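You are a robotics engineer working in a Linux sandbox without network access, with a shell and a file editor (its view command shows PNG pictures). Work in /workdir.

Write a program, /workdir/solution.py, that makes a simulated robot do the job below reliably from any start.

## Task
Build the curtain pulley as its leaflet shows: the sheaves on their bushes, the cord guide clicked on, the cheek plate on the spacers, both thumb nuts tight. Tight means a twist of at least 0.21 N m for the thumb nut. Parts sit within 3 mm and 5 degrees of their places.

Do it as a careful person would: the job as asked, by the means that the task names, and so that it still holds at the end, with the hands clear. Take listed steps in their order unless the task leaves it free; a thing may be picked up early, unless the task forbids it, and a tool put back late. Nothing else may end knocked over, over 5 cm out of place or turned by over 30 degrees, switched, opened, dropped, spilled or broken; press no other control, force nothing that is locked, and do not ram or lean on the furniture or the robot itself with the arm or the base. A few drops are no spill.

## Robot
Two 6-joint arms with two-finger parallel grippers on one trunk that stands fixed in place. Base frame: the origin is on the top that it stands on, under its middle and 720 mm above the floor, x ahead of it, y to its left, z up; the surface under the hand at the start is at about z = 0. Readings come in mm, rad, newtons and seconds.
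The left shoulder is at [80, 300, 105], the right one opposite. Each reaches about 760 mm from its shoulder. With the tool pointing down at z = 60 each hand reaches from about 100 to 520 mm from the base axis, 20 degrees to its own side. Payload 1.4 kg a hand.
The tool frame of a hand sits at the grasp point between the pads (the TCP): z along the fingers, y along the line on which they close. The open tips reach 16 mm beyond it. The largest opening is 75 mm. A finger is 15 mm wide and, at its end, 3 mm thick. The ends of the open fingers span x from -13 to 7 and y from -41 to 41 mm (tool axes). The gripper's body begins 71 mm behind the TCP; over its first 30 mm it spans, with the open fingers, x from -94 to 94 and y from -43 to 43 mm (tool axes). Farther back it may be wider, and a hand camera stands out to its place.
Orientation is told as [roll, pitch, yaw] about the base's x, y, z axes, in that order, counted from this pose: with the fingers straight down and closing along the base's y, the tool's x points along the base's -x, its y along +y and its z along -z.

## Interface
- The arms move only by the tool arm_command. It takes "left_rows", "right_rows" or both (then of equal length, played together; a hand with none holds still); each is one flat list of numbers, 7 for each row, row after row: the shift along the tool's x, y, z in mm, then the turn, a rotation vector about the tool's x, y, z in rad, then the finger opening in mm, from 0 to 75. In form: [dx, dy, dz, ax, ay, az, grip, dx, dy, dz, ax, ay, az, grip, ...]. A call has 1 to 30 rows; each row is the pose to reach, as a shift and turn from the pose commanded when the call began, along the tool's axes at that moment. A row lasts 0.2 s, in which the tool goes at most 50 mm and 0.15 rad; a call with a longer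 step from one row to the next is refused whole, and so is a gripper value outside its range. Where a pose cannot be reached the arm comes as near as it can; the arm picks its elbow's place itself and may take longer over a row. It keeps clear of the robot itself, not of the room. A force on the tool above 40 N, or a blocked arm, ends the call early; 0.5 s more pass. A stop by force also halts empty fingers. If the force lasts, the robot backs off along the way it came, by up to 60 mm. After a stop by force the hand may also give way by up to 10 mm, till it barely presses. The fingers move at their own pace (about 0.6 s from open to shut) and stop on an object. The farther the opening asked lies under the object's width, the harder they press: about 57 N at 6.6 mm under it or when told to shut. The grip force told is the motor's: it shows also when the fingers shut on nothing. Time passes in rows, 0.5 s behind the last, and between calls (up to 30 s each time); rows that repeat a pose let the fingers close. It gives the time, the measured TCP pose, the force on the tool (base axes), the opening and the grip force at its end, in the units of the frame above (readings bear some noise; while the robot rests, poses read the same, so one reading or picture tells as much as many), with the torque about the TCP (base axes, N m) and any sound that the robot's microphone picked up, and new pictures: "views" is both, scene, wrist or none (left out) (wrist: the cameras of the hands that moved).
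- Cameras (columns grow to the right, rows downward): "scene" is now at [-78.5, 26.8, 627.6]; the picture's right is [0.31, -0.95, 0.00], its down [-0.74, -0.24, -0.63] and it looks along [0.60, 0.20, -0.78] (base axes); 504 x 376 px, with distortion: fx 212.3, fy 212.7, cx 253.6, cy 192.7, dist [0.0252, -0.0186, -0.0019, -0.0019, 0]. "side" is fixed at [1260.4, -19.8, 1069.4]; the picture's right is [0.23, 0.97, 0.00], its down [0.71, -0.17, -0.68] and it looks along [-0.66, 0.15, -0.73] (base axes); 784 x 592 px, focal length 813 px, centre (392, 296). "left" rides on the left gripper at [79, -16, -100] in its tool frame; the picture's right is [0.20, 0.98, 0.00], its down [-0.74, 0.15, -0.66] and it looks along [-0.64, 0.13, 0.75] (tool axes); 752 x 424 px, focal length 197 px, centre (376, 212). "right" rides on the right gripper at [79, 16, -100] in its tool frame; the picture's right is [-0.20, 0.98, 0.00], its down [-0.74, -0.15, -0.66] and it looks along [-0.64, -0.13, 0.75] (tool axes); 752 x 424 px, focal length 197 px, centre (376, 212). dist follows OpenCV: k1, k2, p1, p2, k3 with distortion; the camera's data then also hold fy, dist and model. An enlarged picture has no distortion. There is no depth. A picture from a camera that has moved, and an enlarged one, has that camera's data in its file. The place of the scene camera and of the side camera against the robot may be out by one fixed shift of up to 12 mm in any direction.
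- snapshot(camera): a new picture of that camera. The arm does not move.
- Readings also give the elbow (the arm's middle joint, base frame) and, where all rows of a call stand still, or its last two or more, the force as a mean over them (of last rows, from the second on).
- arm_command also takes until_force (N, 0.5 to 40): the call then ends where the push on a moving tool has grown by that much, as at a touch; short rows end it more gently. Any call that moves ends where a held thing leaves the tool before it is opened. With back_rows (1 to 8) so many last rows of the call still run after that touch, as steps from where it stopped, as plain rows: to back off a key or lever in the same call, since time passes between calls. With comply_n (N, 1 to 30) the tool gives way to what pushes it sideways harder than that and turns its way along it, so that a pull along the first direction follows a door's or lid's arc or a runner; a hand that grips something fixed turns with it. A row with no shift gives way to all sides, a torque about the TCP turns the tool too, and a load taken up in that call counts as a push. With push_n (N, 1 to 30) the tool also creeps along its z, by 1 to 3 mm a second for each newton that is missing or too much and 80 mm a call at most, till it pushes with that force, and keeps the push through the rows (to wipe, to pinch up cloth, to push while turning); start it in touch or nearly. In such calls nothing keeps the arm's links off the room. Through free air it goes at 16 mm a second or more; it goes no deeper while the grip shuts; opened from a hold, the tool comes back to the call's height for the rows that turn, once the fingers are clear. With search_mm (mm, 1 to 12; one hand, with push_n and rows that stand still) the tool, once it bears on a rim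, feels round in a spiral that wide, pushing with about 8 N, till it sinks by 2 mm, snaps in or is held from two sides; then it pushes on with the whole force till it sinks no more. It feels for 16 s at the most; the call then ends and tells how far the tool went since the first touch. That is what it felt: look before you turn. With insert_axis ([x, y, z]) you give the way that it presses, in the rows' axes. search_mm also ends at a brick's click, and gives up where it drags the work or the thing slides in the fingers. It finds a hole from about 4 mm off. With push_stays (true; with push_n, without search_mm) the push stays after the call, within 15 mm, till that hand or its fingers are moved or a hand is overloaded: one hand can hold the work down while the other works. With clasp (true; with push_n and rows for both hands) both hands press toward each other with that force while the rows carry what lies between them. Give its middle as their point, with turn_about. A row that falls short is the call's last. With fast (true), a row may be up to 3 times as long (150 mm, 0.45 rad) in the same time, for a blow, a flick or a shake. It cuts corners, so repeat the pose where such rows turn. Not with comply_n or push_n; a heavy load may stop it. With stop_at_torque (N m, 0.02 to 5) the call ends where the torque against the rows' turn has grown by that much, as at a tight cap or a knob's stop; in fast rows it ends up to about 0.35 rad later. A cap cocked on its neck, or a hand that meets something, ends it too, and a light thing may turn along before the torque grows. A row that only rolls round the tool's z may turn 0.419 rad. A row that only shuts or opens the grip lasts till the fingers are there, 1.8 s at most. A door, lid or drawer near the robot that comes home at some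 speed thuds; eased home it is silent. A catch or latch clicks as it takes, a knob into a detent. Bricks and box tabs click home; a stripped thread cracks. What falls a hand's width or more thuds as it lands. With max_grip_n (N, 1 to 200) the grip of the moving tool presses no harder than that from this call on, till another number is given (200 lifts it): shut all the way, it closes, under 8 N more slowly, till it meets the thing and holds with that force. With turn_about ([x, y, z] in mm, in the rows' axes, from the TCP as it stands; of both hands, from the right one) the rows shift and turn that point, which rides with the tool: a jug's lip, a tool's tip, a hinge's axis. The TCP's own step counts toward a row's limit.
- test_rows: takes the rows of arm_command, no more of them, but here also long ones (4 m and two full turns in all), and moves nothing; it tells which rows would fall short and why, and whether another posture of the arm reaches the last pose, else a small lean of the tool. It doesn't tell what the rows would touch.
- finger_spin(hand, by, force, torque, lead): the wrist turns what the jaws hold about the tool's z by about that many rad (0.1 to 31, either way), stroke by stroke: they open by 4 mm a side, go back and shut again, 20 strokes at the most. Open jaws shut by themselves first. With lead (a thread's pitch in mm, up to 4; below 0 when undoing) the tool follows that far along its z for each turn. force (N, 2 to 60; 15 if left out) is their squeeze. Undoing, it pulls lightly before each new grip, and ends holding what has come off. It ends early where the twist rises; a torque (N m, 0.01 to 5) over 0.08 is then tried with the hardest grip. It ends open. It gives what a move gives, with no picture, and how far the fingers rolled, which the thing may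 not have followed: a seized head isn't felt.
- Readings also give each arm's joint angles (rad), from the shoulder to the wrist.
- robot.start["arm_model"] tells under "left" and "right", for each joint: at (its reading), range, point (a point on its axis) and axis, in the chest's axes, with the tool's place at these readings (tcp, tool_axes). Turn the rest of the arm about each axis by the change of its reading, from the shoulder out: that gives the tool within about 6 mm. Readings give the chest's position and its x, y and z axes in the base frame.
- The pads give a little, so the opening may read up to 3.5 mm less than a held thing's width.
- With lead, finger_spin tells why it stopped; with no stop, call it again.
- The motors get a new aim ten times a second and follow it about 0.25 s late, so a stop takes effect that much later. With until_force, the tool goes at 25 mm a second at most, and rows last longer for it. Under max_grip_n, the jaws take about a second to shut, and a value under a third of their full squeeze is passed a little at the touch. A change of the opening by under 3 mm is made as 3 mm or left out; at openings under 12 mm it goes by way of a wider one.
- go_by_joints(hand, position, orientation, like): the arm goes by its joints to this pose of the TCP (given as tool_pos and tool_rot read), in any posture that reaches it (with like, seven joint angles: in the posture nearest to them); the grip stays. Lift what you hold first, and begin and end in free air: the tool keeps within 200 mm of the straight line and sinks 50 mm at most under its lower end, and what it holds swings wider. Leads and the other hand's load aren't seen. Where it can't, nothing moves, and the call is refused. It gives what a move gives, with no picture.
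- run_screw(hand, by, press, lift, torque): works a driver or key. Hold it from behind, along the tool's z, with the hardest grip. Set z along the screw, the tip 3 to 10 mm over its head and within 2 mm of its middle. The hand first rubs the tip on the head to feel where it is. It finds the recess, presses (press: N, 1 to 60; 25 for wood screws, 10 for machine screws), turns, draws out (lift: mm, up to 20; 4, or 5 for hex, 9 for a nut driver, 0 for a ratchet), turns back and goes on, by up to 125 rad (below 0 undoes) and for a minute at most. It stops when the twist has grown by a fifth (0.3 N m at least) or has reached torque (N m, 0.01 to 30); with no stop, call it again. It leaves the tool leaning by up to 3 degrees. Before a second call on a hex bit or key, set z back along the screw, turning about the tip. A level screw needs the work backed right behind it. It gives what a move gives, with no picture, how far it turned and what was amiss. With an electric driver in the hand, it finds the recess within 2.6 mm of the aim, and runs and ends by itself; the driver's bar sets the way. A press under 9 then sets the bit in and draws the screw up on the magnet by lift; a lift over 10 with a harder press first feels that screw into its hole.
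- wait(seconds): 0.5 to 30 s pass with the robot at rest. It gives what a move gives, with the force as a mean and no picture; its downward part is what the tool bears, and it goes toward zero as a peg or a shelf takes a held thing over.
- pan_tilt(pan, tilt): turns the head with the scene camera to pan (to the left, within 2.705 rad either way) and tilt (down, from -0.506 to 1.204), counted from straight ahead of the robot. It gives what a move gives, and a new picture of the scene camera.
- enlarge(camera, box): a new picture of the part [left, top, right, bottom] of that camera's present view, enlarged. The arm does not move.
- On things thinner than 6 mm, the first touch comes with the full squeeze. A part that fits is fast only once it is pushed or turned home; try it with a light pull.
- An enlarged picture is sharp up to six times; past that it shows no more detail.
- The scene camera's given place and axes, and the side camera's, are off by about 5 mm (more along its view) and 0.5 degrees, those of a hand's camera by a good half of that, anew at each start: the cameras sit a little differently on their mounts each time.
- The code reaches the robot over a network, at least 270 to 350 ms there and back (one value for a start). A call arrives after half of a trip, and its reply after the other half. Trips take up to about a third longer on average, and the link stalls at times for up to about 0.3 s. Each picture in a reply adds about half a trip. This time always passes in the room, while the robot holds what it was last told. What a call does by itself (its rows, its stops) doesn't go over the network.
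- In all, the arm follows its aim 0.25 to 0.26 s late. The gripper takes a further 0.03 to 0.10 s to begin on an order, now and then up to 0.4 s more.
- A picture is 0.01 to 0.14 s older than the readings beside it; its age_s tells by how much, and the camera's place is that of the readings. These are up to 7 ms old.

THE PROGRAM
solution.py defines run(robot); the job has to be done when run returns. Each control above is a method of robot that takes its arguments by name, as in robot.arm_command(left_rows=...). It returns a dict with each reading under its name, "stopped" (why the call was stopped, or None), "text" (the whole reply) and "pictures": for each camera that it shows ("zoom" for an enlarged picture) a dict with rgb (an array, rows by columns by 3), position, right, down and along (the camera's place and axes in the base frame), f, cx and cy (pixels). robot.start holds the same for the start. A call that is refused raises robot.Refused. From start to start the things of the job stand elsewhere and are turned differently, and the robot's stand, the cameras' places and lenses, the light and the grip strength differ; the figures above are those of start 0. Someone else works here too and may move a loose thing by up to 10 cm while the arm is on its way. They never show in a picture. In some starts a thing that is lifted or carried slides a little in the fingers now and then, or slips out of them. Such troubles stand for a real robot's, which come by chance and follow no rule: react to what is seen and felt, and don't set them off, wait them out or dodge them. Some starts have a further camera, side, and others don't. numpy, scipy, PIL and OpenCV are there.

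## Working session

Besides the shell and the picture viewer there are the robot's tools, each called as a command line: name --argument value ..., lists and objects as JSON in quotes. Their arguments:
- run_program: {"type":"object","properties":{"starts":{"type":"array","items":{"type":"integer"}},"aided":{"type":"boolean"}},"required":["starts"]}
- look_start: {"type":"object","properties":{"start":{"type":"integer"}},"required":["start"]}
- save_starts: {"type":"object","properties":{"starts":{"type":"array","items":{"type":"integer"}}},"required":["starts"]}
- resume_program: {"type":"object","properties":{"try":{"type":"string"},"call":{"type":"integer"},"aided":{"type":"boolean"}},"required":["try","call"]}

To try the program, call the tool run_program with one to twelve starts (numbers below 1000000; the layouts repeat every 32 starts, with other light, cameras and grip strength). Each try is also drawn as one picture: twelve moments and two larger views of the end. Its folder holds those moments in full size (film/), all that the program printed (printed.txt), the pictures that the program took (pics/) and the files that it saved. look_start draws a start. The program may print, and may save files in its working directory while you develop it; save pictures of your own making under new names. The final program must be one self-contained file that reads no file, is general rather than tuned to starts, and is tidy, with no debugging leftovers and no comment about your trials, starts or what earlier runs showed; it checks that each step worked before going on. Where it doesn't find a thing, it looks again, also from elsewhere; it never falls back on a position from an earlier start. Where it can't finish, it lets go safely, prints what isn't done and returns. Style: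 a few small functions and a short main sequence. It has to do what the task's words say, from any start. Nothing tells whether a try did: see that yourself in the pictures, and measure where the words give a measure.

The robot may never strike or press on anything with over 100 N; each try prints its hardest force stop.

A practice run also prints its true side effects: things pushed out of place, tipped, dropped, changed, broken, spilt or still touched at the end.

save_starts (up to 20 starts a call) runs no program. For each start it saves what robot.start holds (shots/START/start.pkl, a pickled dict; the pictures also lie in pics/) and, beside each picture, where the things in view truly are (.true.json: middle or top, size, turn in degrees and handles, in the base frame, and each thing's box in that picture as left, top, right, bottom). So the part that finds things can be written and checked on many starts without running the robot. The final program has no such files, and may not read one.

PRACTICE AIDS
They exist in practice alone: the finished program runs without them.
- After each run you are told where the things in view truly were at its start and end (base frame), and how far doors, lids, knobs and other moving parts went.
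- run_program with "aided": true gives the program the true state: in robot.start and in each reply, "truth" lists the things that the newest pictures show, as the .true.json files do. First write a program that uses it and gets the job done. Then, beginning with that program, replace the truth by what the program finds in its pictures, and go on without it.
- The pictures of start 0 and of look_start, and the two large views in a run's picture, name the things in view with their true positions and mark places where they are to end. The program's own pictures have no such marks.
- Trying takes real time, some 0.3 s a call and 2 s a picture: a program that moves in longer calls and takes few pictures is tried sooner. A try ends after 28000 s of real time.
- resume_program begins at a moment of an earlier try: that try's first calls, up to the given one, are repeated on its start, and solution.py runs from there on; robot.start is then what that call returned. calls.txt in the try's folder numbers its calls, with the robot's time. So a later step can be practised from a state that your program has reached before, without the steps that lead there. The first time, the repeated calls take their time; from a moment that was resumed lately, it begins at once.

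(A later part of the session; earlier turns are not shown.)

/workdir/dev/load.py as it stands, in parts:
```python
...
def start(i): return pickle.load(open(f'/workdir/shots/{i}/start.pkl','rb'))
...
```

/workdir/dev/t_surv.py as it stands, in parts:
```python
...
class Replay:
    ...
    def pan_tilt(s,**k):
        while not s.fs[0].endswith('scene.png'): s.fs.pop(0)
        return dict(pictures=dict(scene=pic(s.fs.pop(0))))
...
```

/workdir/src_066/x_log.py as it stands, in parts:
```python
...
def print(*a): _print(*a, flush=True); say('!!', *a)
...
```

run_program --starts '[201,233,265,163,195,227,159,191,118,112,104,113]'

```text
start 201: the program ran to its end; ended at 1936 s after 1080 calls; force stops 0; side effects: none; picture: runs/066_start201/film.png
truly, at the start (base frame, mm): bronze bush middle [293.0, -10.0, 12.0], turned -24.0 degrees; red sheave wheel middle [95.0, 62.0, 9.0], turned 63.0 degrees; spacer sleeve middle [438.0, 406.0, 12.0], turned -173.0 degrees; bronze bush middle [203.0, 278.0, 12.0], turned 45.0 degrees; white sheave wheel middle [306.0, 368.0, 9.0], turned -144.0 degrees; spacer sleeve middle [744.0, 159.0, 12.0], turned -18.0 degrees; cheek plate middle [612.0, 303.0, 19.0], turned -113.0 degrees; thumb nut middle [470.0, 81.0, 9.0], turned -149.0 degrees; thumb nut middle [111.0, 180.0, 9.0], turned 122.0 degrees; cord guide middle [246.0, 195.0, 9.0], turned -147.0 degrees; pulley frame middle [374.0, 149.0, 29.0], turned -135.0 degrees; batten rest middle [612.0, 303.0, 8.0], turned -113.0 degrees; curtain pulley leaflet middle [597.0, -42.0, 133.0], turned -134.0 degrees; pinspot leaflet middle [832.0, -309.0, 133.0], turned 45.0 degrees
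truly, at the end (base frame, mm): bronze bush middle [403.0, 178.0, 20.0], turned 5.0 degrees; red sheave wheel middle [403.0, 177.0, 20.0], turned 169.0 degrees; spacer sleeve middle [440.0, 214.0, 20.0], turned -164.0 degrees; bronze bush middle [346.0, 119.0, 20.0], turned -14.0 degrees; white sheave wheel middle [346.0, 119.0, 20.0], turned -180.0 degrees; spacer sleeve middle [309.0, 83.0, 20.0], turned 27.0 degrees; cheek plate middle [375.0, 149.0, 35.0], turned 45.0 degrees; thumb nut middle [309.0, 84.0, 47.0], turned -164.0 degrees; thumb nut middle [440.0, 214.0, 47.0], turned 103.0 degrees; cord guide middle [337.0, 186.0, 19.0], turned -135.0 degrees
Trouble: the spacer is not where it was.
The pulley is built.

start 233: the program ran to its end; ended at 1992 s after 1193 calls; force stops 0; side effects: none; picture: runs/066_start233/film.png
truly, at the start (base frame, mm): bronze bush middle [293.0, -10.0, 12.0], turned -24.0 degrees; red sheave wheel middle [95.0, 62.0, 9.0], turned 63.0 degrees; spacer sleeve middle [438.0, 406.0, 12.0], turned -173.0 degrees; bronze bush middle [203.0, 278.0, 12.0], turned 45.0 degrees; white sheave wheel middle [306.0, 368.0, 9.0], turned -144.0 degrees; spacer sleeve middle [744.0, 159.0, 12.0], turned -18.0 degrees; cheek plate middle [612.0, 303.0, 19.0], turned -113.0 degrees; thumb nut middle [470.0, 81.0, 9.0], turned -149.0 degrees; thumb nut middle [111.0, 180.0, 9.0], turned 122.0 degrees; cord guide middle [246.0, 195.0, 9.0], turned -147.0 degrees; pulley frame middle [374.0, 149.0, 29.0], turned -135.0 degrees; batten rest middle [612.0, 303.0, 8.0], turned -113.0 degrees; curtain pulley leaflet middle [597.0, -42.0, 133.0], turned -134.0 degrees; pinspot leaflet middle [832.0, -309.0, 133.0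], turned 45.0 degrees
truly, at the end (base frame, mm): red sheave wheel middle [403.0, 177.0, 20.0], turned -160.0 degrees; spacer sleeve middle [440.0, 214.0, 20.0], turned -157.0 degrees; bronze bush middle [345.0, 120.0, 20.0], turned 47.0 degrees; white sheave wheel middle [345.0, 119.0, 20.0], turned -130.0 degrees; spacer sleeve middle [309.0, 84.0, 20.0], turned -110.0 degrees; cheek plate middle [375.0, 149.0, 35.0], turned -135.0 degrees; thumb nut middle [439.0, 214.0, 47.0], turned -106.0 degrees; thumb nut middle [309.0, 84.0, 47.0], turned 177.0 degrees; cord guide middle [337.0, 186.0, 19.0], turned -135.0 degrees
Trouble: the red sheave did not go on.
The pulley is built.

start 265: the program ran to its end; ended at 2012 s after 1112 calls; force stops 1, the hardest at 94 N; side effects: none; picture: runs/066_start265/film.png
truly, at the start (base frame, mm): bronze bush middle [293.0, -10.0, 12.0], turned -24.0 degrees; red sheave wheel middle [95.0, 62.0, 9.0], turned 63.0 degrees; spacer sleeve middle [438.0, 406.0, 12.0], turned -173.0 degrees; bronze bush middle [203.0, 278.0, 12.0], turned 45.0 degrees; white sheave wheel middle [306.0, 368.0, 9.0], turned -144.0 degrees; spacer sleeve middle [744.0, 159.0, 12.0], turned -18.0 degrees; cheek plate middle [612.0, 303.0, 19.0], turned -113.0 degrees; thumb nut middle [470.0, 81.0, 9.0], turned -149.0 degrees; thumb nut middle [111.0, 180.0, 9.0], turned 122.0 degrees; cord guide middle [246.0, 195.0, 9.0], turned -147.0 degrees; pulley frame middle [374.0, 149.0, 29.0], turned -135.0 degrees; batten rest middle [612.0, 303.0, 8.0], turned -113.0 degrees; curtain pulley leaflet middle [597.0, -42.0, 133.0], turned -134.0 degrees; pinspot leaflet middle [832.0, -309.0, 133.0], turned 45.0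 degrees
truly, at the end (base frame, mm): bronze bush middle [404.0, 178.0, 20.0], turned 25.0 degrees; red sheave wheel middle [404.0, 178.0, 20.0], turned -11.0 degrees; spacer sleeve middle [440.0, 214.0, 20.0], turned -163.0 degrees; bronze bush middle [346.0, 120.0, 20.0], turned -28.0 degrees; white sheave wheel middle [346.0, 119.0, 21.0], turned -176.0 degrees; spacer sleeve middle [310.0, 84.0, 20.0], turned 135.0 degrees; cheek plate middle [375.0, 149.0, 35.0], turned 45.0 degrees; thumb nut middle [439.0, 214.0, 47.0], turned -179.0 degrees; thumb nut middle [309.0, 84.0, 47.0], turned 180.0 degrees; cord guide middle [337.0, 186.0, 19.0], turned -135.0 degrees
Trouble: the right arm was stopped: stopped in row 9 (right hand): the force on the tool passed its limit at 94 N (the readings are from after the stop); the commanded pose is now the measured one.
Trouble: the left arm was stopped: stopped in row 4 (left hand): the arm was blocked (forearm on something outside); the commanded pose is now the measured one.
The pulley is built.

start 163: the program ran to its end; ended at 2372 s after 1246 calls; force stops 0; side effects: none; picture: runs/066_start163/film.png
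truly, at the start (base frame, mm): bronze bush middle [616.0, 40.0, 12.0], turned -144.0 degrees; red sheave wheel middle [304.0, -21.0, 9.0], turned -173.0 degrees; spacer sleeve middle [351.0, 62.0, 12.0], turned 28.0 degrees; bronze bush middle [281.0, 81.0, 12.0], turned -118.0 degrees; white sheave wheel middle [410.0, 95.0, 9.0], turned 88.0 degrees; spacer sleeve middle [749.0, -262.0, 12.0], turned 76.0 degrees; cheek plate middle [721.0, -57.0, 19.0], turned -175.0 degrees; thumb nut middle [488.0, -198.0, 9.0], turned 17.0 degrees; thumb nut middle [233.0, -76.0, 9.0], turned 89.0 degrees; cord guide middle [182.0, -142.0, 9.0], turned 171.0 degrees; curtain pulley leaflet middle [455.0, -349.0, 133.0], turned -176.0 degrees; pulley frame middle [470.0, -59.0, 29.0], turned -180.0 degrees; batten rest middle [721.0, -57.0, 8.0], turned -175.0 degrees
truly, at the end (base frame, mm): bronze bush middle [429.0, -60.0, 20.0], turned 168.0 degrees; red sheave wheel middle [512.0, -60.0, 20.0], turned 170.0 degrees; spacer sleeve middle [562.0, -61.0, 20.0], turned -1.0 degrees; bronze bush middle [511.0, -60.0, 20.0], turned -146.0 degrees; white sheave wheel middle [430.0, -61.0, 20.0], turned 72.0 degrees; spacer sleeve middle [378.0, -60.0, 20.0], turned 91.0 degrees; cheek plate middle [469.0, -61.0, 35.0], turned 180.0 degrees; thumb nut middle [562.0, -60.0, 47.0], turned 9.0 degrees; thumb nut middle [378.0, -60.0, 47.0], turned 41.0 degrees; cord guide middle [470.0, -7.0, 19.0], turned 180.0 degrees
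Trouble: the spacer is not where it was.
Trouble: the cheek plate is not where it was.
Trouble: the cheek plate is not where it was.
Trouble: no cheek plate is to be found.
The pulley is built.

start 195: the program ran to its end; ended at 2682 s after 1460 calls; force stops 0; side effects: none; picture: runs/066_start195/film.png
truly, at the start (base frame, mm): bronze bush middle [616.0, 40.0, 12.0], turned -144.0 degrees; red sheave wheel middle [304.0, -21.0, 9.0], turned -173.0 degrees; spacer sleeve middle [351.0, 62.0, 12.0], turned 28.0 degrees; bronze bush middle [281.0, 81.0, 12.0], turned -118.0 degrees; white sheave wheel middle [410.0, 95.0, 9.0], turned 88.0 degrees; spacer sleeve middle [749.0, -262.0, 12.0], turned 76.0 degrees; cheek plate middle [721.0, -57.0, 19.0], turned -175.0 degrees; thumb nut middle [488.0, -198.0, 9.0], turned 17.0 degrees; thumb nut middle [233.0, -76.0, 9.0], turned 89.0 degrees; cord guide middle [182.0, -142.0, 9.0], turned 171.0 degrees; curtain pulley leaflet middle [455.0, -349.0, 133.0], turned -176.0 degrees; pulley frame middle [470.0, -59.0, 29.0], turned -180.0 degrees; batten rest middle [721.0, -57.0, 8.0], turned -175.0 degrees
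truly, at the end (base frame, mm): bronze bush middle [429.0, -61.0, 20.0], turned 177.0 degrees; red sheave wheel middle [512.0, -60.0, 21.0], turned 173.0 degrees; spacer sleeve middle [562.0, -60.0, 20.0], turned -1.0 degrees; bronze bush middle [511.0, -60.0, 20.0], turned -147.0 degrees; white sheave wheel middle [430.0, -61.0, 20.0], turned 68.0 degrees; spacer sleeve middle [378.0, -60.0, 20.0], turned 90.0 degrees; cheek plate middle [469.0, -61.0, 35.0], turned -180.0 degrees; thumb nut middle [378.0, -60.0, 47.0], turned 35.0 degrees; thumb nut middle [562.0, -60.0, 47.0], turned 13.0 degrees; cord guide middle [470.0, -7.0, 19.0], turned -180.0 degrees
Trouble: the cheek plate is not where it was.
Trouble: the cheek plate is out of this hand's reach.
Trouble: the cheek plate is not where it was.
Trouble: no cheek plate is to be found.
Trouble: no cheek plate is to be found.
The pulley is built.

start 227: the program ran to its end; ended at 2006 s after 1067 calls; force stops 0; side effects: none; picture: runs/066_start227/film.png
truly, at the start (base frame, mm): bronze bush middle [616.0, 40.0, 12.0], turned -144.0 degrees; red sheave wheel middle [304.0, -21.0, 9.0], turned -173.0 degrees; spacer sleeve middle [351.0, 62.0, 12.0], turned 28.0 degrees; bronze bush middle [281.0, 81.0, 12.0], turned -118.0 degrees; white sheave wheel middle [410.0, 95.0, 9.0], turned 88.0 degrees; spacer sleeve middle [749.0, -262.0, 12.0], turned 76.0 degrees; cheek plate middle [721.0, -57.0, 19.0], turned -175.0 degrees; thumb nut middle [488.0, -198.0, 9.0], turned 17.0 degrees; thumb nut middle [233.0, -76.0, 9.0], turned 89.0 degrees; cord guide middle [182.0, -142.0, 9.0], turned 171.0 degrees; curtain pulley leaflet middle [455.0, -349.0, 133.0], turned -176.0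 degrees; pulley frame middle [470.0, -59.0, 29.0], turned -180.0 degrees; batten rest middle [721.0, -57.0, 8.0], turned -175.0 degrees
truly, at the end (base frame, mm): bronze bush middle [429.0, -60.0, 20.0], turned 171.0 degrees; red sheave wheel middle [511.0, -60.0, 20.0], turned 163.0 degrees; spacer sleeve middle [563.0, -60.0, 20.0], turned 0.0 degrees; bronze bush middle [511.0, -60.0, 20.0], turned -153.0 degrees; white sheave wheel middle [430.0, -61.0, 20.0], turned 70.0 degrees; spacer sleeve middle [379.0, -60.0, 20.0], turned 90.0 degrees; cheek plate middle [721.0, -57.0, 19.0], turned -175.0 degrees; thumb nut middle [488.0, -198.0, 9.0], turned 17.0 degrees; thumb nut middle [233.0, -76.0, 9.0], turned 89.0 degrees; cord guide middle [470.0, -7.0, 19.0], turned 0.0 degrees
Trouble: the right arm was stopped: stopped in row 16 (right hand): the held thing left the tool; the commanded pose is now the measured one.
Trouble: the cheek plate is not where it was.
Trouble: the cheek plate is not where it was.
Trouble: no cheek plate is to be found.
Trouble: no cheek plate is to be found.
Trouble: no hand can bring the cheek plate to its seat.
Trouble: no hand can bring the cheek plate to its seat.
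Trouble: no hand can bring the cheek plate to its seat.
Stopped: the cheek plate could not be fitted. Not done: cheek plate, thumb nut, thumb nut.

start 159: the program ran to its end; ended at 1704 s after 968 calls; force stops 0; side effects: none; picture: runs/066_start159/film.png
truly, at the start (base frame, mm): bronze bush middle [135.0, -42.0, 12.0], turned 19.0 degrees; red sheave wheel middle [78.0, 49.0, 9.0], turned 139.0 degrees; spacer sleeve middle [446.0, 250.0, 12.0], turned -29.0 degrees; bronze bush middle [42.0, -117.0, 12.0], turned -3.0 degrees; white sheave wheel middle [232.0, 217.0, 9.0], turned -142.0 degrees; spacer sleeve middle [305.0, 310.0, 12.0], turned -161.0 degrees; cheek plate middle [585.0, 226.0, 19.0], turned -145.0 degrees; thumb nut middle [679.0, 149.0, 9.0], turned -154.0 degrees; thumb nut middle [262.0, -98.0, 9.0], turned 100.0 degrees; cord guide middle [173.0, -156.0, 9.0], turned -137.0 degrees; batten rest middle [585.0, 226.0, 8.0], turned -145.0 degrees; pulley frame middle [303.0, 78.0, 29.0], turned -135.0 degrees; curtain pulley leaflet middle [520.0, -70.0, 133.0], turned -138.0 degrees; pinspot leaflet middle [761.0, -379.0, 133.0], turned 45.0 degrees
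truly, at the end (base frame, mm): bronze bush middle [333.0, 107.0, 20.0], turned 64.0 degrees; red sheave wheel middle [333.0, 108.0, 21.0], turned -130.0 degrees; spacer sleeve middle [239.0, 13.0, 20.0], turned -104.0 degrees; bronze bush middle [275.0, 49.0, 20.0], turned 163.0 degrees; white sheave wheel middle [274.0, 49.0, 21.0], turned -126.0 degrees; spacer sleeve middle [369.0, 143.0, 20.0], turned -131.0 degrees; cheek plate middle [304.0, 78.0, 35.0], turned -135.0 degrees; thumb nut middle [239.0, 13.0, 47.0], turned 159.0 degrees; thumb nut middle [369.0, 143.0, 47.0], turned 115.0 degrees; cord guide middle [266.0, 115.0, 19.0], turned 45.0 degrees
The pulley is built.

start 191: the program ran to its end; ended at 1264 s after 645 calls; force stops 0; side effects: none; picture: runs/066_start191/film.png
truly, at the start (base frame, mm): bronze bush middle [135.0, -42.0, 12.0], turned 19.0 degrees; red sheave wheel middle [78.0, 49.0, 9.0], turned 139.0 degrees; spacer sleeve middle [446.0, 250.0, 12.0], turned -29.0 degrees; bronze bush middle [42.0, -117.0, 12.0], turned -3.0 degrees; white sheave wheel middle [232.0, 217.0, 9.0], turned -142.0 degrees; spacer sleeve middle [305.0, 310.0, 12.0], turned -161.0 degrees; cheek plate middle [585.0, 226.0, 19.0], turned -145.0 degrees; thumb nut middle [679.0, 149.0, 9.0], turned -154.0 degrees; thumb nut middle [262.0, -98.0, 9.0], turned 100.0 degrees; cord guide middle [173.0, -156.0, 9.0], turned -137.0 degrees; batten rest middle [585.0, 226.0, 8.0], turned -145.0 degrees; pulley frame middle [303.0, 78.0, 29.0], turned -135.0 degrees; curtain pulley leaflet middle [520.0, -70.0, 133.0], turned -138.0 degrees; pinspot leaflet middle [761.0, -379.0, 133.0], turned 45.0 degrees
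truly, at the end (base frame, mm): bronze bush middle [333.0, 107.0, 20.0], turned 166.0 degrees; red sheave wheel middle [78.0, 49.0, 9.0], turned 139.0 degrees; spacer sleeve middle [446.0, 250.0, 12.0], turned -29.0 degrees; bronze bush middle [385.0, -189.0, 15.0], turned -37.0 degrees; white sheave wheel middle [232.0, 217.0, 9.0], turned -142.0 degrees; spacer sleeve middle [305.0, 310.0, 12.0], turned -161.0 degrees; cheek plate middle [585.0, 226.0, 19.0], turned -145.0 degrees; thumb nut middle [679.0, 149.0, 9.0], turned -154.0 degrees; thumb nut middle [262.0, -98.0, 9.0], turned 100.0 degrees; cord guide middle [173.0, -156.0, 9.0], turned -137.0 degrees
Trouble: the left arm was stopped: stopped in row 5 (left hand): the held thing left the tool; the commanded pose is now the measured one.
Trouble: the right arm was stopped: stopped in row 1 (right hand): the held thing left the tool; the commanded pose is now the measured one.
Trouble: the bush is not where it was.
Trouble: no bush is to be found.
Trouble: no bush is to be found.
Trouble: no bush is to be found.
Trouble: no hand can bring the bush to its seat.
Trouble: no hand can bring the bush to its seat.
Stopped: the bush could not be fitted. Not done: bush, red sheave, white sheave, spacer, spacer, cord guide, cheek plate, thumb nut, thumb nut.

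start 118: the program ran to its end; ended at 1755 s after 999 calls; force stops 0; side effects: none; picture: runs/066_start118/film.png
truly, at the start (base frame, mm): bronze bush middle [357.0, 300.0, 12.0], turned 166.0 degrees; red sheave wheel middle [339.0, -169.0, 9.0], turned -13.0 degrees; spacer sleeve middle [466.0, 316.0, 12.0], turned -140.0 degrees; bronze bush middle [215.0, -128.0, 12.0], turned -108.0 degrees; white sheave wheel middle [201.0, 173.0, 9.0], turned 168.0 degrees; spacer sleeve middle [724.0, 272.0, 12.0], turned -79.0 degrees; cheek plate middle [614.0, 345.0, 19.0], turned -121.0 degrees; thumb nut middle [388.0, 441.0, 9.0], turned -56.0 degrees; thumb nut middle [103.0, -108.0, 9.0], turned -155.0 degrees; cord guide middle [140.0, 38.0, 9.0], turned -67.0 degrees; pulley frame middle [374.0, 149.0, 29.0], turned -135.0 degrees; batten rest middle [614.0, 345.0, 8.0], turned -121.0 degrees; curtain pulley leaflet middle [579.0, 4.0, 133.0], turned -136.0 degrees; pinspot leaflet middle [832.0, -309.0, 133.0], turned 45.0 degrees
truly, at the end (base frame, mm): bronze bush middle [404.0, 178.0, 20.0], turned 141.0 degrees; red sheave wheel middle [405.0, 178.0, 21.0], turned 83.0 degrees; spacer sleeve middle [440.0, 214.0, 20.0], turned -94.0 degrees; bronze bush middle [345.0, 120.0, 20.0], turned -67.0 degrees; white sheave wheel middle [345.0, 121.0, 20.0], turned -161.0 degrees; spacer sleeve middle [309.0, 84.0, 20.0], turned 158.0 degrees; cheek plate middle [374.0, 149.0, 35.0], turned -135.0 degrees; thumb nut middle [440.0, 214.0, 47.0], turned -111.0 degrees; thumb nut middle [309.0, 84.0, 47.0], turned 159.0 degrees; cord guide middle [337.0, 186.0, 19.0], turned 45.0 degrees
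Trouble: the left arm was stopped: stopped in row 6 (left hand): the held thing left the tool; the commanded pose is now the measured one.
Trouble: the left arm was stopped: stopped in row 1 (left hand): the held thing left the tool; the commanded pose is now the measured one.
The pulley is built.

start 112: the program ran to its end; ended at 1316 s after 797 calls; force stops 0; side effects: none; picture: runs/066_start112/film.png
truly, at the start (base frame, mm): bronze bush middle [411.0, 296.0, 12.0], turned -161.0 degrees; red sheave wheel middle [284.0, -82.0, 9.0], turned -111.0 degrees; spacer sleeve middle [459.0, 79.0, 12.0], turned -14.0 degrees; bronze bush middle [215.0, -174.0, 12.0], turned -38.0 degrees; white sheave wheel middle [158.0, 114.0, 9.0], turned 10.0 degrees; spacer sleeve middle [320.0, 263.0, 12.0], turned -20.0 degrees; cheek plate middle [586.0, 247.0, 19.0], turned -138.0 degrees; thumb nut middle [422.0, 28.0, 9.0], turned 73.0 degrees; thumb nut middle [199.0, -108.0, 9.0], turned -108.0 degrees; cord guide middle [57.0, 71.0, 9.0], turned 127.0 degrees; pulley frame middle [339.0, 114.0, 29.0], turned -135.0 degrees; batten rest middle [586.0, 247.0, 8.0], turned -138.0 degrees; curtain pulley leaflet middle [517.0, -149.0, 133.0], turned -133.0 degrees; pinspot leaflet middle [796.0, -344.0, 133.0], turned 45.0 degrees
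truly, at the end (base frame, mm): bronze bush middle [368.0, 142.0, 20.0], turned 136.0 degrees; red sheave wheel middle [369.0, 142.0, 20.0], turned -51.0 degrees; spacer sleeve middle [274.0, 48.0, 20.0], turned -103.0 degrees; bronze bush middle [311.0, 84.0, 20.0], turned -7.0 degrees; white sheave wheel middle [310.0, 84.0, 21.0], turned 57.0 degrees; spacer sleeve middle [404.0, 179.0, 20.0], turned 56.0 degrees; cheek plate middle [340.0, 113.0, 35.0], turned -135.0 degrees; thumb nut middle [404.0, 178.0, 47.0], turned 73.0 degrees; thumb nut middle [274.0, 48.0, 47.0], turned -124.0 degrees; cord guide middle [302.0, 151.0, 19.0], turned -135.0 degrees
The pulley is built.

start 104: the program ran to its end; ended at 1524 s after 914 calls; force stops 0; side effects: none; picture: runs/066_start104/film.png
truly, at the start (base frame, mm): bronze bush middle [308.0, -341.0, 12.0], turned 18.0 degrees; red sheave wheel middle [157.0, -142.0, 9.0], turned 144.0 degrees; spacer sleeve middle [474.0, 44.0, 12.0], turned -55.0 degrees; bronze bush middle [495.0, -17.0, 12.0], turned -50.0 degrees; white sheave wheel middle [252.0, 283.0, 9.0], turned 29.0 degrees; spacer sleeve middle [119.0, 195.0, 12.0], turned -24.0 degrees; cheek plate middle [447.0, 274.0, 19.0], turned -83.0 degrees; thumb nut middle [457.0, 121.0, 9.0], turned -97.0 degrees; thumb nut middle [383.0, -268.0, 9.0], turned -103.0 degrees; cord guide middle [410.0, -370.0, 9.0], turned -28.0 degrees; batten rest middle [447.0, 274.0, 8.0], turned -83.0 degrees; pulley frame middle [359.0, -30.0, 29.0], turned -90.0 degrees; curtain pulley leaflet middle [663.0, -29.0, 133.0], turned -93.0 degrees
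truly, at the end (base frame, mm): bronze bush middle [360.0, 11.0, 20.0], turned 81.0 degrees; red sheave wheel middle [361.0, 11.0, 20.0], turned 175.0 degrees; spacer sleeve middle [360.0, -122.0, 20.0], turned -25.0 degrees; bronze bush middle [360.0, -71.0, 20.0], turned -37.0 degrees; white sheave wheel middle [361.0, -71.0, 21.0], turned -49.0 degrees; spacer sleeve middle [360.0, 62.0, 20.0], turned 66.0 degrees; cheek plate middle [359.0, -30.0, 35.0], turned 90.0 degrees; thumb nut middle [360.0, 62.0, 47.0], turned -153.0 degrees; thumb nut middle [360.0, -122.0, 47.0], turned -91.0 degrees; cord guide middle [307.0, -30.0, 19.0], turned 90.0 degrees
Trouble: the left arm was stopped: stopped in row 4 (left hand): the held thing left the tool; the commanded pose is now the measured one.
The pulley is built.

start 113: the program ran to its end; ended at 1342 s after 784 calls; force stops 0; side effects: none; picture: runs/066_start113/film.png
truly, at the start (base frame, mm): bronze bush middle [221.0, 358.0, 12.0], turned 75.0 degrees; red sheave wheel middle [187.0, 59.0, 9.0], turned -58.0 degrees; spacer sleeve middle [444.0, 375.0, 12.0], turned 61.0 degrees; bronze bush middle [353.0, -88.0, 12.0], turned -77.0 degrees; white sheave wheel middle [327.0, 374.0, 9.0], turned 151.0 degrees; spacer sleeve middle [332.0, 499.0, 12.0], turned 15.0 degrees; cheek plate middle [583.0, 276.0, 19.0], turned -147.0 degrees; thumb nut middle [493.0, 338.0, 9.0], turned -2.0 degrees; thumb nut middle [261.0, 26.0, 9.0], turned -165.0 degrees; cord guide middle [177.0, -121.0, 9.0], turned 20.0 degrees; pulley frame middle [339.0, 185.0, 29.0], turned -135.0 degrees; batten rest middle [583.0, 276.0, 8.0], turned -147.0 degrees; curtain pulley leaflet middle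 [602.0, 55.0, 133.0], turned -133.0 degrees; pinspot leaflet middle [796.0, -273.0, 133.0], turned 45.0 degrees
truly, at the end (base frame, mm): bronze bush middle [368.0, 214.0, 20.0], turned 0.0 degrees; red sheave wheel middle [368.0, 214.0, 20.0], turned 17.0 degrees; spacer sleeve middle [274.0, 119.0, 20.0], turned -59.0 degrees; bronze bush middle [310.0, 155.0, 20.0], turned -48.0 degrees; white sheave wheel middle [310.0, 155.0, 20.0], turned 120.0 degrees; spacer sleeve middle [405.0, 249.0, 20.0], turned 0.0 degrees; cheek plate middle [339.0, 184.0, 35.0], turned -135.0 degrees; thumb nut middle [274.0, 120.0, 47.0], turned -59.0 degrees; thumb nut middle [404.0, 249.0, 47.0], turned -136.0 degrees; cord guide middle [302.0, 222.0, 19.0], turned -135.0 degrees
The pulley is built.
```

```bash
cd /workdir; dev/ts.sh runs/066_start{265,227,191,163,195,201,233} | cut -c1-1500
```

```text
066_start265: <survey> MISS['spacer'] MISS['spacer'] MISS['spacer'] l1t10 l1t10 59 41 35 25 W 1 0 S-0.4 |127bus l2t10 59 42 35 25 W -0 S-0.5 |160red l8 58 32 24 21 20 20 22 24 17 W 16 13 11 9 6 3 1 0 S0.3 |231whi l4t10 56 31 23 24 17 W 16 14 13 11 8 6 3 2 1 S0.7 |290spa l2t10 66 59 54 53 40 W 32 0 S0.6 |329spa <survey> l33t66 <set_down> ?spa175:0.52 ?spa176:0.58 r2t10 STOP(hand): the force on the tool passed its limit) !!Trouble: the right arm was stopped: stopped in row 9 (right hand): the force on the tool passed its limit at 9 <survey> MISS['spacer'] <come_over> ?spa179:0.36 SNONE l2 STOP(nd): the arm was blocked (forearm on somethin) !!Trouble: the left arm was stopped: stopped in row 4 (left hand): the arm was blocked (forearm on something out <survey> r3t10 69 61 53 40 W 31 8 0 S0.8 |514gui l1 <set_down> l1 58 23 17 18 7 W -0 -0 -0 -0 -0 -0 0 0 -0 -0 0 <put_aside> <set_down>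 r2 <set_down> l1 60 24 17 16 7 W 2 1 1 1 1 1 {heard: snap} -0 S-1.1 |693pla l16t37 <set_down> ?che265:0.57 ?che266:0.52 l1 43 37 30 18 W -0 S-0.0 |754nut l4t10 34 30 23 8 W 8 S8.7 S8.5 S7.6 S7.1 S6.3 S6.5 S4.8 S4.8 S2.6 S1.6 S2.7 S1.4 S-0.2 S-0.7(T0.44) |938nut l5 35 29 23 21 12 W 8 S8.7 S8.7 S7.6 S7.2 S6.2 S5.8 S5.2 S4.9 S3.9 S3.4 S2.8 S1.9 S2.0 S0.9(T0.48) !!The pulley is built. END1112
066_start227: <survey> r3t20 59 41 35 34 31 31 31 18 W 0 S-0.6 |115bus l10t42 ?bus81:0.65 ?fra83:0.54 58 39 36 20 W 0 S-0.9 |153red r5t20 58 31 24 24 20 20 16 W 16 14 11 7 3 1 S0.6 |213whi l5t20 61 28 23 26 20 20 20 24 26 ?fra151:0.65 20 20 20 18 26 25 16 W 18 16 14 11 8 6 4 2 1 0 S0.6 |312spa r5t28 67 60 52 54 36 W 33 20 10 1 S0.8 |363spa <survey> r18t53 <set_down> r2t10 70 58 52 50 38 W 0 S1.4 |458gui r1 <set_down> STOP(hand): the held thing left the tool; the comm) !!Trouble: the right arm was stopped: stopped in row 16 (right hand): the held thing left the tool; the commande <survey> l2 <set_down> r3t20 58 23 16 16 2 W 1 0 0 0 ?fra253:0.62 0 ?fra257:0.63 0 1 2 0 0 0 0 <put_aside> <set_down> r1 <set_down> r3t20 57 23 13 2 W 2 1 2 2 ?fra293:0.59 1 {heard: snap} ?fra297:0.61 -0 S0.1 |669pla r39t44 ?che303:0.61 MISS['cheek plate'] !!Trouble: the cheek plate is not where it was. <survey> r43t44 ?che307:0.59 MISS['cheek plate'] !!Trouble: the cheek plate is not where it was. <survey> MISS['cheek plate'] <come_over> ?che311:0.39 SNONE MISS['cheek plate'] MISS['cheek plate'] MISS['cheek plate'] MISS['cheek plate'] MISS['cheek plate'] MISS['cheek plate'] MISS['cheek plate'] MISS['cheek plate'] MISS['cheek plate'] MISS['cheek plate'] !!Trouble: no cheek plate is to be found. <survey> MISS['cheek plate'] <come_over> ?che324:0.37 SNONE MISS['cheek plate'] MISS['cheek plate'] MISS['cheek plate']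 MISS['cheek plate'] MISS['cheek plate'] MISS['cheek plate'] {right hand out of reach, appr
066_start191: <survey> l1 STOP(nd): the held thing left the tool; the comman) !!Trouble: the left arm was stopped: stopped in row 5 (left hand): the held thing left the tool; the commanded p <survey> l2 54 42 34 34 27 W 2 -0 S-0.4 |151bus r3t10 STOP(and): the held thing left the tool; the comma) {heard: thud} !!Trouble: the right arm was stopped: stopped in row 1 (right hand): the held thing left the tool; the commanded <survey> MISS['bush'] <come_over> ?bus73:0.14 SNONE MISS['bush'] <survey> MISS['bush'] l15t48 ?bus77:0.23 MISS['bush'] !!Trouble: the bush is not where it was. <survey> MISS['bush'] <come_over> ?bus81:0.12 SNONE MISS['bush'] MISS['bush'] MISS['bush'] MISS['bush'] MISS['bush'] MISS['bush'] MISS['bush'] MISS['bush'] MISS['bush'] MISS['bush'] !!Trouble: no bush is to be found. <survey> MISS['bush'] <come_over> ?bus94:0.15 SNONE MISS['bush'] MISS['bush'] MISS['bush'] MISS['bush'] MISS['bush'] MISS['bush'] MISS['bush'] MISS['bush'] MISS['bush'] MISS['bush'] !!Trouble: no bush is to be found. <survey> MISS['bush'] <come_over> ?bus107:0.15 SNONE MISS['bush'] MISS['bush'] MISS['bush'] MISS['bush'] MISS['bush'] MISS['bush'] MISS['bush'] MISS['bush'] MISS['bush'] MISS['bush'] !!Trouble: no bush is to be found. <survey> MISS['bush'] <come_over> ?bus120:0.12 SNONE !!Trouble: no hand can bring the bush to its seat. <survey> MISS['bush'] !!Trouble: no hand can bring the bush to its seat. !!Stopped: the bush could not be fitted. Not done: bush, red sheave, white sheave, spac
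066_start163: <survey> r3t20 61 41 36 36 22 W 5 2 -0 S-0.8 |108bus l10t42 ?fra81:0.60 63 42 36 23 W 0 S-0.8 |151red r5t20 54 29 24 16 W 16 15 12 8 5 1 1 1 S0.8 |210whi l5t20 54 34 23 23 20 16 W 20 13 11 9 7 4 2 1 1 S0.9 |275spa r5t28 65 62 50 35 W 34 14 1 S0.3 |319spa <survey> r18t53 ?spa174:0.58 MISS['spacer'] !!Trouble: the spacer is not where it was. <survey> r21t53 ?spa177:0.63 <set_down> r2t10 70 60 52 54 43 W 2 -1 S1.3 |454gui r1 <set_down> r3t20 53 26 17 8 W ?fra210:0.67 2 2 1 1 {heard: snap} 0 S0.1 |517pla r39t44 ?che226:0.60 MISS['cheek plate'] !!Trouble: the cheek plate is not where it was. <survey> r49t44 {right hand out of reach, appro} ?che229:0.00 MISS['cheek plate'] !!Trouble: the cheek plate is not where it was. <survey> MISS['cheek plate'] <come_over> ?che233:0.37 SNONE MISS['cheek plate'] MISS['cheek plate'] MISS['cheek plate'] MISS['cheek plate'] MISS['cheek plate'] MISS['cheek plate'] MISS['cheek plate'] MISS['cheek plate'] MISS['cheek plate'] MISS['cheek plate'] !!Trouble: no cheek plate is to be found. <survey> MISS['cheek plate'] <come_over> ?che246:0.36 SNONE MISS['cheek plate'] MISS['cheek plate'] MISS['cheek plate'] MISS['cheek plate'] MISS['cheek plate'] MISS['cheek plate'] MISS['cheek plate'] MISS['cheek plate'] r41t50 <set_down> ?che259:0.40 ?che260:0.60 r2t10 41 37 30 31 17 W 14 0 S0.1 |812nut r7t28 36 32 25 8 W 8 S9.0 ?fra292:0.67 ?fra294:0.67 S8.4 S9.9 S7.5 ?fra304:0.65 ?fra305:0.66 ?fra306:0.64 S7.5 S6.9 ?fra310:0.67 ?thu313:0.67 S8.9 S6.6 S6.
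066_start195: <survey> r3t20 61 46 36 24 W 23 -1 S-0.8 |108bus l10t42 ?bus66:0.67 ?fra68:0.61 59 41 34 37 32 32 32 32 37 35 32 32 32 22 W 1 0 S-0.8 |181red r5t20 53 ?fra107:0.59 30 ?fra111:0.59 24 16 W 17 15 12 9 7 4 2 1 1 S0.8 |242whi l5t20 63 32 25 20 20 20 23 23 23 20 16 W 16 14 12 9 6 3 2 1 S0.7 |320spa r5t28 ?fra183:0.63 64 ?fra187:0.58 62 52 54 39 W 39 30 20 8 1 S0.9 |380spa <survey> r18t53 ?spa209:0.64 <set_down> r2t10 67 60 53 50 50 40 W 0 S0.9 |492gui r1 <set_down> r3t20 59 ?fra236:0.63 22 ?fra240:0.64 18 6 W 1 2 1 1 1 1 {heard: snap} -1 S0.2 |570pla r39t44 ?che262:0.52 MISS['cheek plate'] !!Trouble: the cheek plate is not where it was. <survey> r47t44 !!Trouble: the cheek plate is out of this hand's reach. <survey> r54t44 ?che269:0.50 MISS['cheek plate'] !!Trouble: the cheek plate is not where it was. <survey> MISS['cheek plate'] <come_over> ?che273:0.38 SNONE MISS['cheek plate'] MISS['cheek plate'] MISS['cheek plate'] MISS['cheek plate'] MISS['cheek plate'] MISS['cheek plate'] MISS['cheek plate'] MISS['cheek plate'] MISS['cheek plate'] MISS['cheek plate'] !!Trouble: no cheek plate is to be found. <survey> MISS['cheek plate'] <come_over> ?che286:0.44 SNONE MISS['cheek plate'] MISS['cheek plate'] MISS['cheek plate'] MISS['cheek plate'] MISS['cheek plate'] MISS['cheek plate'] MISS['cheek plate'] MISS['cheek plate'] MISS['cheek plate'] MISS['cheek plate'] !!Trouble: no cheek plate is to be found. <survey> MISS['cheek plate'] <come_over> ?che299:0.41 SNONE r33t50 <set_d
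066_start201: <survey> MISS['spacer'] MISS['spacer'] MISS['spacer'] MISS['spacer'] MISS['spacer'] MISS['spacer'] MISS['spacer'] MISS['spacer'] l1t10 55 43 35 35 25 W -0 S-0.4 |153bus l1t10 ?bus74:0.56 56 40 35 25 W 0 S-0.5 |186red l5 55 31 23 17 W 16 14 13 10 8 5 2 2 0 S0.5 |245whi l4t10 56 30 24 16 W 17 14 12 10 6 2 -0 S0.1 |292spa l2t10 73 59 53 41 W 31 -0 S0.7 |327spa <survey> l29t66 <set_down> r1t10 ?spa161:0.35 MISS['spacer'] !!Trouble: the spacer is not where it was. <survey> l2 69 58 53 50 50 50 50 54 54 46 W 2 0 S0.7 |480gui l1 <set_down> l1 57 23 17 8 W -0 -0 -0 -0 -0 -0 0 -1 0 -0 -0 <put_aside> <set_down> l1 <set_down> l1 58 24 17 16 7 W 1 1 1 1 0 {heard: snap} -1 S-0.4 |654pla l16t37 <set_down> ?che253:0.58 l1 43 35 29 20 W 5 -0 S-0.5 |715nut l4t10 37 27 23 24 21 11 W 9 S8.7 S8.8 S8.0 S7.5 S6.4 S6.0 S5.1 S4.6 S4.1 S3.7 S3.4 S2.1 S1.6 S1.0(T0.57) |902nut l5t10 36 30 24 21 10 W 8 S8.7 S8.7 S7.7 S7.1 S6.4 S5.9 S5.2 S4.7 S3.8 S3.5 S2.7 S2.1 S1.3 S0.8(T0.41) !!The pulley is built. END1080
066_start233: <survey> MISS['spacer'] {left hand out of reach, approa} MISS['spacer'] MISS['spacer'] MISS['spacer'] MISS['spacer'] l1t10 61 43 35 25 W 1 S-0.2 |138bus l2 58 42 35 22 W 1 1 0 S-0.6 |177red l9 ?red88:0.20 l7 57 31 22 25 20 20 20 26 24 20 20 20 20 25 26 20 20 20 !!Trouble: the red sheave did not go on. <survey> MISS['red sheave', 'spacer'] <put_aside> <set_down> l4 59 31 24 24 14 W 14 12 10 8 5 1 0 S0.4 |346whi l4 60 30 23 21 21 14 W 14 13 11 8 7 2 1 S0.7 |404spa l2t10 66 60 53 50 38 W -0 S0.9 |440spa <survey> l32t66 <set_down> r1t10 68 59 53 43 W 41 1 S1.0 |543gui l1 <set_down> l1 58 24 16 8 W 1 -1 -1 -1 -1 -1 -0 -0 -1 0 -1 <put_aside> <set_down> l1 <set_down> l1 58 24 17 18 10 W 1 1 0 0 0 -0 {heard: snap} -1 S0.2 |714pla l16t37 <set_down> ?che284:0.61 l1t10 40 37 30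 28 18 W -0 S-0.1 |771nut l5t10 38 31 24 23 21 21 21 21 25 24 14 W 8 S8.1 S8.8 S8.1 S7.2 S7.0 S6.1 S5.7 S5.1 S2.9 S3.9 S0.9 S2.2 S1.1 S0.5(T0.55) |992nut l5 37 29 24 20 21 21 21 27 24 22 21 12 W 8 S8.4 S8.6 S7.9 S6.9 S6.4 S5.7 S5.0 S4.7 S3.8 S3.5 S2.6 S2.1 S1.6 S0.6(T0.50) !!The pulley is built. END1193
```

```bash
cd /workdir && grep -n -B14 -A32 "94 N\|passed its limit" runs/066_start265/trace.txt | cut -c1-250 | head -80; ls runs/066_start265/film; grep -n "" runs/066_start265/calls.txt | sed -n '385,400p'
```

```text
375- 709.0    move [738.1 153.8  27.9] off [ 0.5 -0.7  2.7] [ 0.  -0.1 -0.1] F [1.4 0.  0.8] gap 35.9
376- 711.2    move [738.1 153.8  24.9] off [ 0.  -0.2  1.5] [ 0.  -0.1  0. ] F [-2.7  0.   1.2] gap 35.9
377- 712.7    grip 16.3 60.0
378- 713.8    move [708.2 165.6  59.9] off [-1.1 -3.8 -2.3] [0.2 0.2 0.1] F [-2.2  0.6  0.3] gap 16.3
379- 713.8   pick -> True cpu 1
380- 713.8 set_down  left  
381- 719.7    fit spacer [175] 0.52 [ 1.7  -2.34 -0.82 -0.57  0.56  0.  ]
382- 719.7    fit spacer [176] 0.58 [-0.21 -0.08 -0.   -0.71  0.76  0.  ]
383- 723.6    move [262.9 -10.   41.7] off [-0.5 -0.6 -0.6] [ 0.3 -0.2  0. ] F [-0.9 -0.4  0.2] gap 16.3
384- 726.8    move [264.4 -15.6  33.7] off [ 0.6 -0.7  0.6] [-0.  -0.2 -0. ] F [ 1.6 -1.   0.1] gap 16.3
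385- 727.9    push [264.9 -16.3  34.4] off [-0.9  0.1 -0.3] [0.3 0.3 0. ] F 0 [-1.   0.8  0. ] T [-0.04 -0.04 -0.01]
386- 730.8    push [257.3   8.2  68.8] off [-1.  -0.3 -5.2] [0.7 0.7 0.2] F 0 [ 1.3 -0.4 -0.2] T [-0.04  0.    0.06]
387- 730.8 plan r 2 t10
388- 730.8 pick  
389: 750.4    STOPPED stopped in row 9 (right hand): the force on the tool passed its limit 
390: 750.4 !! Trouble: the right arm was stopped: stopped in row 9 (right hand): the force on the tool passed its limit at 94 N (the readings are from after the stop); the commanded pose is now the measured one.
391- 759.2 survey 
392- 777.2 found [('gui', 1, 244, 192, 9), ('pla', 0, 606, 297, 19), ('nut', 0, 457, 78, 9), ('nut', 0, 108, 177, 9)] frame [372.02 145.15] leaflet [609.02 -68.1 ] -139.4 MISSING ['spacer']
393- 777.2   survey ->  cpu 41
394- 777.2 come_over  ('spacer', (92.0, 0, 8.0)) 10
395- 818.8    fit frame [178] 0.88 [ 1.44 -0.93 -0.58  0.04 -0.01  0.03]
396- 818.8    fit spacer [179] 0.36 [-0.05 -0.06 -0.09 -0.55  0.11 -0.  ]
397- 818.8   seated NONE
398- 818.8 explore  
399- 829.6 found [('gui', 1, 244, 192, 9), ('pla', 0, 606, 297, 19), ('nut', 0, 457, 78, 9), ('nut', 0, 108, 177, 9), ('spa', 0, 232, 20, 12)] frame [372.02 145.15] leaflet [609.02 -68.1 ] -139.4 MISSING []
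400- 829.6   explore ->  cpu 8
401- 829.6 plan l 2 t0
402- 829.6 pick  
403- 858.4    STOPPED stopped in row 4 (left hand): the arm was blocked (forearm on somethin
404- 858.4 !! Trouble: the left arm was stopped: stopped in row 4 (left hand): the arm was blocked (forearm on something outside); the commanded pose is now the measured one.
405- 866.6 survey 
406- 884.9 found [('gui', 1, 244, 192, 9), ('pla', 0, 606, 297, 19), ('nut', 0, 457, 78, 9), ('nut', 0, 108, 177, 9), ('spa', 0, 232, 22, 12)] frame [371.99 145.13] leaflet [615.01 -70.54] -138.3 MISSING []
407- 884.9   survey ->  cpu 38
408- 884.9 explore  
409- 884.9 plan r 3 t10
410- 884.9 pick  
411- 927.2    fit spacer [182] 0.95 [-0.01  0.01  0.    0.02  0.01 -0.  ]
412- 930.1    move [237.4  18.   45.1] off [-0.5 -0.3 -0.4] [-0.1  0.2  0. ] F [-0.7 -0.1  0.1] gap 35.9
413- 931.2    move [235.2  19.1  31.1] off [0.5 0.4 1.4] [0.1 0.1 0. ] F [-1.  -0.8  1.2] gap 35.9
414- 934.5    move [234.   19.8  23.1] off [ 0.5 -0.   0.4] [ 0.  -0.1 -0.3] F [ 0.2  0.1 -0.3] gap 35.9
415- 936.0    grip 16.6 59.8
416- 937.1    move [239.3  16.9  58.1] off [ 0.6  0.1 -3.5] [-0.5  0.6 -0.3] F [ 0.9  1.8 -0.7] gap 16.6
417- 937.1   pick -> True cpu 0
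418- 941.8 enter  right ('spacer', (92.0, 0, 8.0))
419- 941.8    fit spacer [183] 0.95 [-0.79 -0.18 -0.13 -0.07 -0.15  0.01]
420- 941.8    fit frame [184] 0.93 [ 1.05  0.21 -0.33  0.02  0.08 -0.05]
421- 941.8   sight [-1.   2.7 69.2] tilt [-0.1 -0.8 -0. ]
422- 945.4    move [304.7  77.1  91.2] off [0.3 0.3 1. ] [-0. -0. -0.] F [-0.1  0.4 -0.3] gap 16.6
00_0s.png
01_43s.png
02_128s.png
03_222s.png
04_339s.png
05_538s.png
06_777s.png
07_885s.png
08_1091s.png
09_1345s.png
10_1660s.png
11_2012s.png
385:385 713.8 s arm_command
386:386 719.7 s arm_command
387:387 720.1 s enlarge
388:388 722.5 s arm_command
389:389 723.6 s arm_command
390:390 724.7 s arm_command
391:391 725.8 s arm_command
392:392 726.8 s arm_command
393:393 727.9 s arm_command
394:394 729.2 s arm_command
395:395 730.8 s arm_command
396:396 732.4 s arm_command
397:397 739.6 s arm_command
398:398 740.9 s arm_command
399:399 747.9 s arm_command
400:400 750.4 s arm_command
```

```bash
cd /workdir && sed -n '355,368p' runs/066_start265/trace.txt | cut -c1-330; sed -n '400,470p' runs/066_start265/calls.txt | grep -v enlarge; cat > solution.py <<'EOF'
import cv2
def run(robot):
    print(robot.start['text'][:1500])
    for cam in ('scene', 'right', 'side'):
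        try: cv2.imwrite('n_%s.png' % cam, robot.snapshot(camera=cam)['pictures'][cam]['rgb'][:, :, ::-1])
        except Exception as e: print(cam, e)
    cv2.imwrite('n_scene2.png', robot.pan_tilt(pan=-0.5, tilt=0.9)['pictures']['scene']['rgb'][:, :, ::-1])
EOF
```

```text
 614.3    grip 0.0 40.2
 626.6    move [614.2 129.9  34. ] off [ 2.1 -0.7  1.4] [-0.3 -0.4 -0.4] F [ 0.2 -0.8 -0.4] gap 0.0
 630.0    move [659.5  86.   34. ] off [ 4.3  8.6 11.3] [ 0.4 -1.4  0.8] F [0.  2.3 1.4] gap 0.0
 632.0    move [558.3 129.9 104. ] off [ -1.9  -4.  -17.9] [ 0.   2.  -0.8] F [ 2.2 -1.1 -0.2] gap 0.0
 640.8 survey 
 659.2 found [('gui', 1, 244, 192, 9), ('pla', 0, 606, 297, 19), ('nut', 0, 465, 76, 9), ('spa', 0, 734, 152, 12), ('nut', 0, 108, 177, 9)] frame [371.96 145.11] leaflet [609.49 -61.79] -138.6 MISSING []
 659.2   survey ->  cpu 21
 659.2   make_way ->  cpu 23
 659.2 plan l 33 t66
 659.2 pick  
 696.8    fit spacer [172] 0.89 [ 0.21 -0.17 -0.05 -0.05 -0.07 -0.  ]
 699.9    move [734.8 156.2  44.3] off [ 0.5  1.9 -1.1] [-0.3 -0.4  0.1] F [ 7.6  0.1 -1.2] gap 35.9
 699.9    fit spacer [173] 0.91 [ 0.1  -0.07 -0.01 -0.1  -0.06  0.  ]
 701.8    move [737.5 154.3  46.4] off [-0.6  1.4 -0.6] [-0.1 -0.1  0. ] F [ 0.5 -0.2 -0.1] gap 35.9
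400 750.4 s arm_command
401 757.4 s arm_command
402 759.2 s arm_command
403 760.6 s pan_tilt
427 777.2 s pan_tilt
429 809.2 s arm_command
430 816.1 s arm_command
431 818.8 s arm_command
434 824.7 s arm_command
435 829.6 s arm_command
440 839.1 s arm_command
441 846.1 s arm_command
442 849.2 s arm_command
443 856.2 s arm_command
444 858.4 s arm_command
445 865.3 s arm_command
446 866.6 s arm_command
447 868.0 s pan_tilt
```

resume_program --try "066_start265" --call 400

```text
start 265: the program ran to its end; ended at 754 s after 4 calls; force stops 1, the hardest at 94 N; side effects: cp leaflet is still touched; picture: runs/067_start265/film.png
truly, at the start (base frame, mm): bronze bush middle [293.0, -10.0, 12.0], turned -24.0 degrees; red sheave wheel middle [95.0, 62.0, 9.0], turned 63.0 degrees; spacer sleeve middle [438.0, 406.0, 12.0], turned -173.0 degrees; bronze bush middle [203.0, 278.0, 12.0], turned 45.0 degrees; white sheave wheel middle [306.0, 368.0, 9.0], turned -144.0 degrees; spacer sleeve middle [744.0, 159.0, 12.0], turned -18.0 degrees; cheek plate middle [612.0, 303.0, 19.0], turned -113.0 degrees; thumb nut middle [470.0, 81.0, 9.0], turned -149.0 degrees; thumb nut middle [111.0, 180.0, 9.0], turned 122.0 degrees; cord guide middle [246.0, 195.0, 9.0], turned -147.0 degrees; pulley frame middle [374.0, 149.0, 29.0], turned -135.0 degrees; batten rest middle [612.0, 303.0, 8.0], turned -113.0 degrees; curtain pulley leaflet middle [597.0, -42.0, 133.0], turned -134.0 degrees; pinspot leaflet middle [832.0, -309.0, 133.0], turned 45.0 degrees
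truly, at the end (base frame, mm): bronze bush middle [404.0, 178.0, 20.0], turned 25.0 degrees; red sheave wheel middle [405.0, 178.0, 20.0], turned -11.0 degrees; spacer sleeve middle [440.0, 214.0, 20.0], turned -163.0 degrees; bronze bush middle [346.0, 119.0, 20.0], turned -28.0 degrees; white sheave wheel middle [346.0, 119.0, 21.0], turned -176.0 degrees; spacer sleeve middle [235.0, 25.0, 12.0], turned -132.0 degrees; cheek plate middle [612.0, 303.0, 19.0], turned -113.0 degrees; thumb nut middle [462.0, 83.0, 9.0], turned -172.0 degrees; thumb nut middle [111.0, 180.0, 9.0], turned 122.0 degrees; cord guide middle [246.0, 195.0, 9.0], turned -147.0 degrees; pulley frame middle [374.0, 149.0, 29.0], turned -135.0 degrees; curtain pulley leaflet middle [279.0, -190.0, 133.0], turned -75.0 degrees
clock: 750.4
left_tool_pos: [-50.5, 636.2, 350.6]
left_tool_rot: [-0.007, -0.745, 1.897]
left_contact_force: [1.0, -0.3, -1.1]
left_ft_torque: [-0.01, 0.03, -0.02]
left_finger_gap: 26.3
left_gripper_force: 0.2
left_joint angles: [-1.89, 0.145, 0.0, 0.808, 1.443, 1.569, 0.005]
left_elbow: [41.9, 354.9, 365.9]
right_tool_pos: [299.4, 50.3, 225.8]
right_tool_rot: [-0.021, -0.77, 1.012]
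right_contact_force: [1.1, 1.7, 1.2]
right_ft_torque: [0.02, -0.03, -0.01]
right_finger_gap: 35.9
right_gripper_force: 0.1
right_joint angles: [0.972, 0.089, 0.0, 1.478, 0.803, 1.564, -0.03]
right_elbow: [84.9, -264.2, 368.1]
right joints allow a turn about the tool's z of: [2.094, -2.094]
chest position: [0.0, -0.1, 104.9]
chest axes: [[1.0, 0.0, 0.0], [0.0, 1.0, 0.0], [0.0, 0.0, 1.0]]
head pan, tilt: [-0.002, 1.0]
stops so far: 1, the hardest at 94 N
stopped in row 9 (right hand): the force on the tool passed its limit at 94 N (the readings are from after the stop); the commanded pose is now the measured one
```

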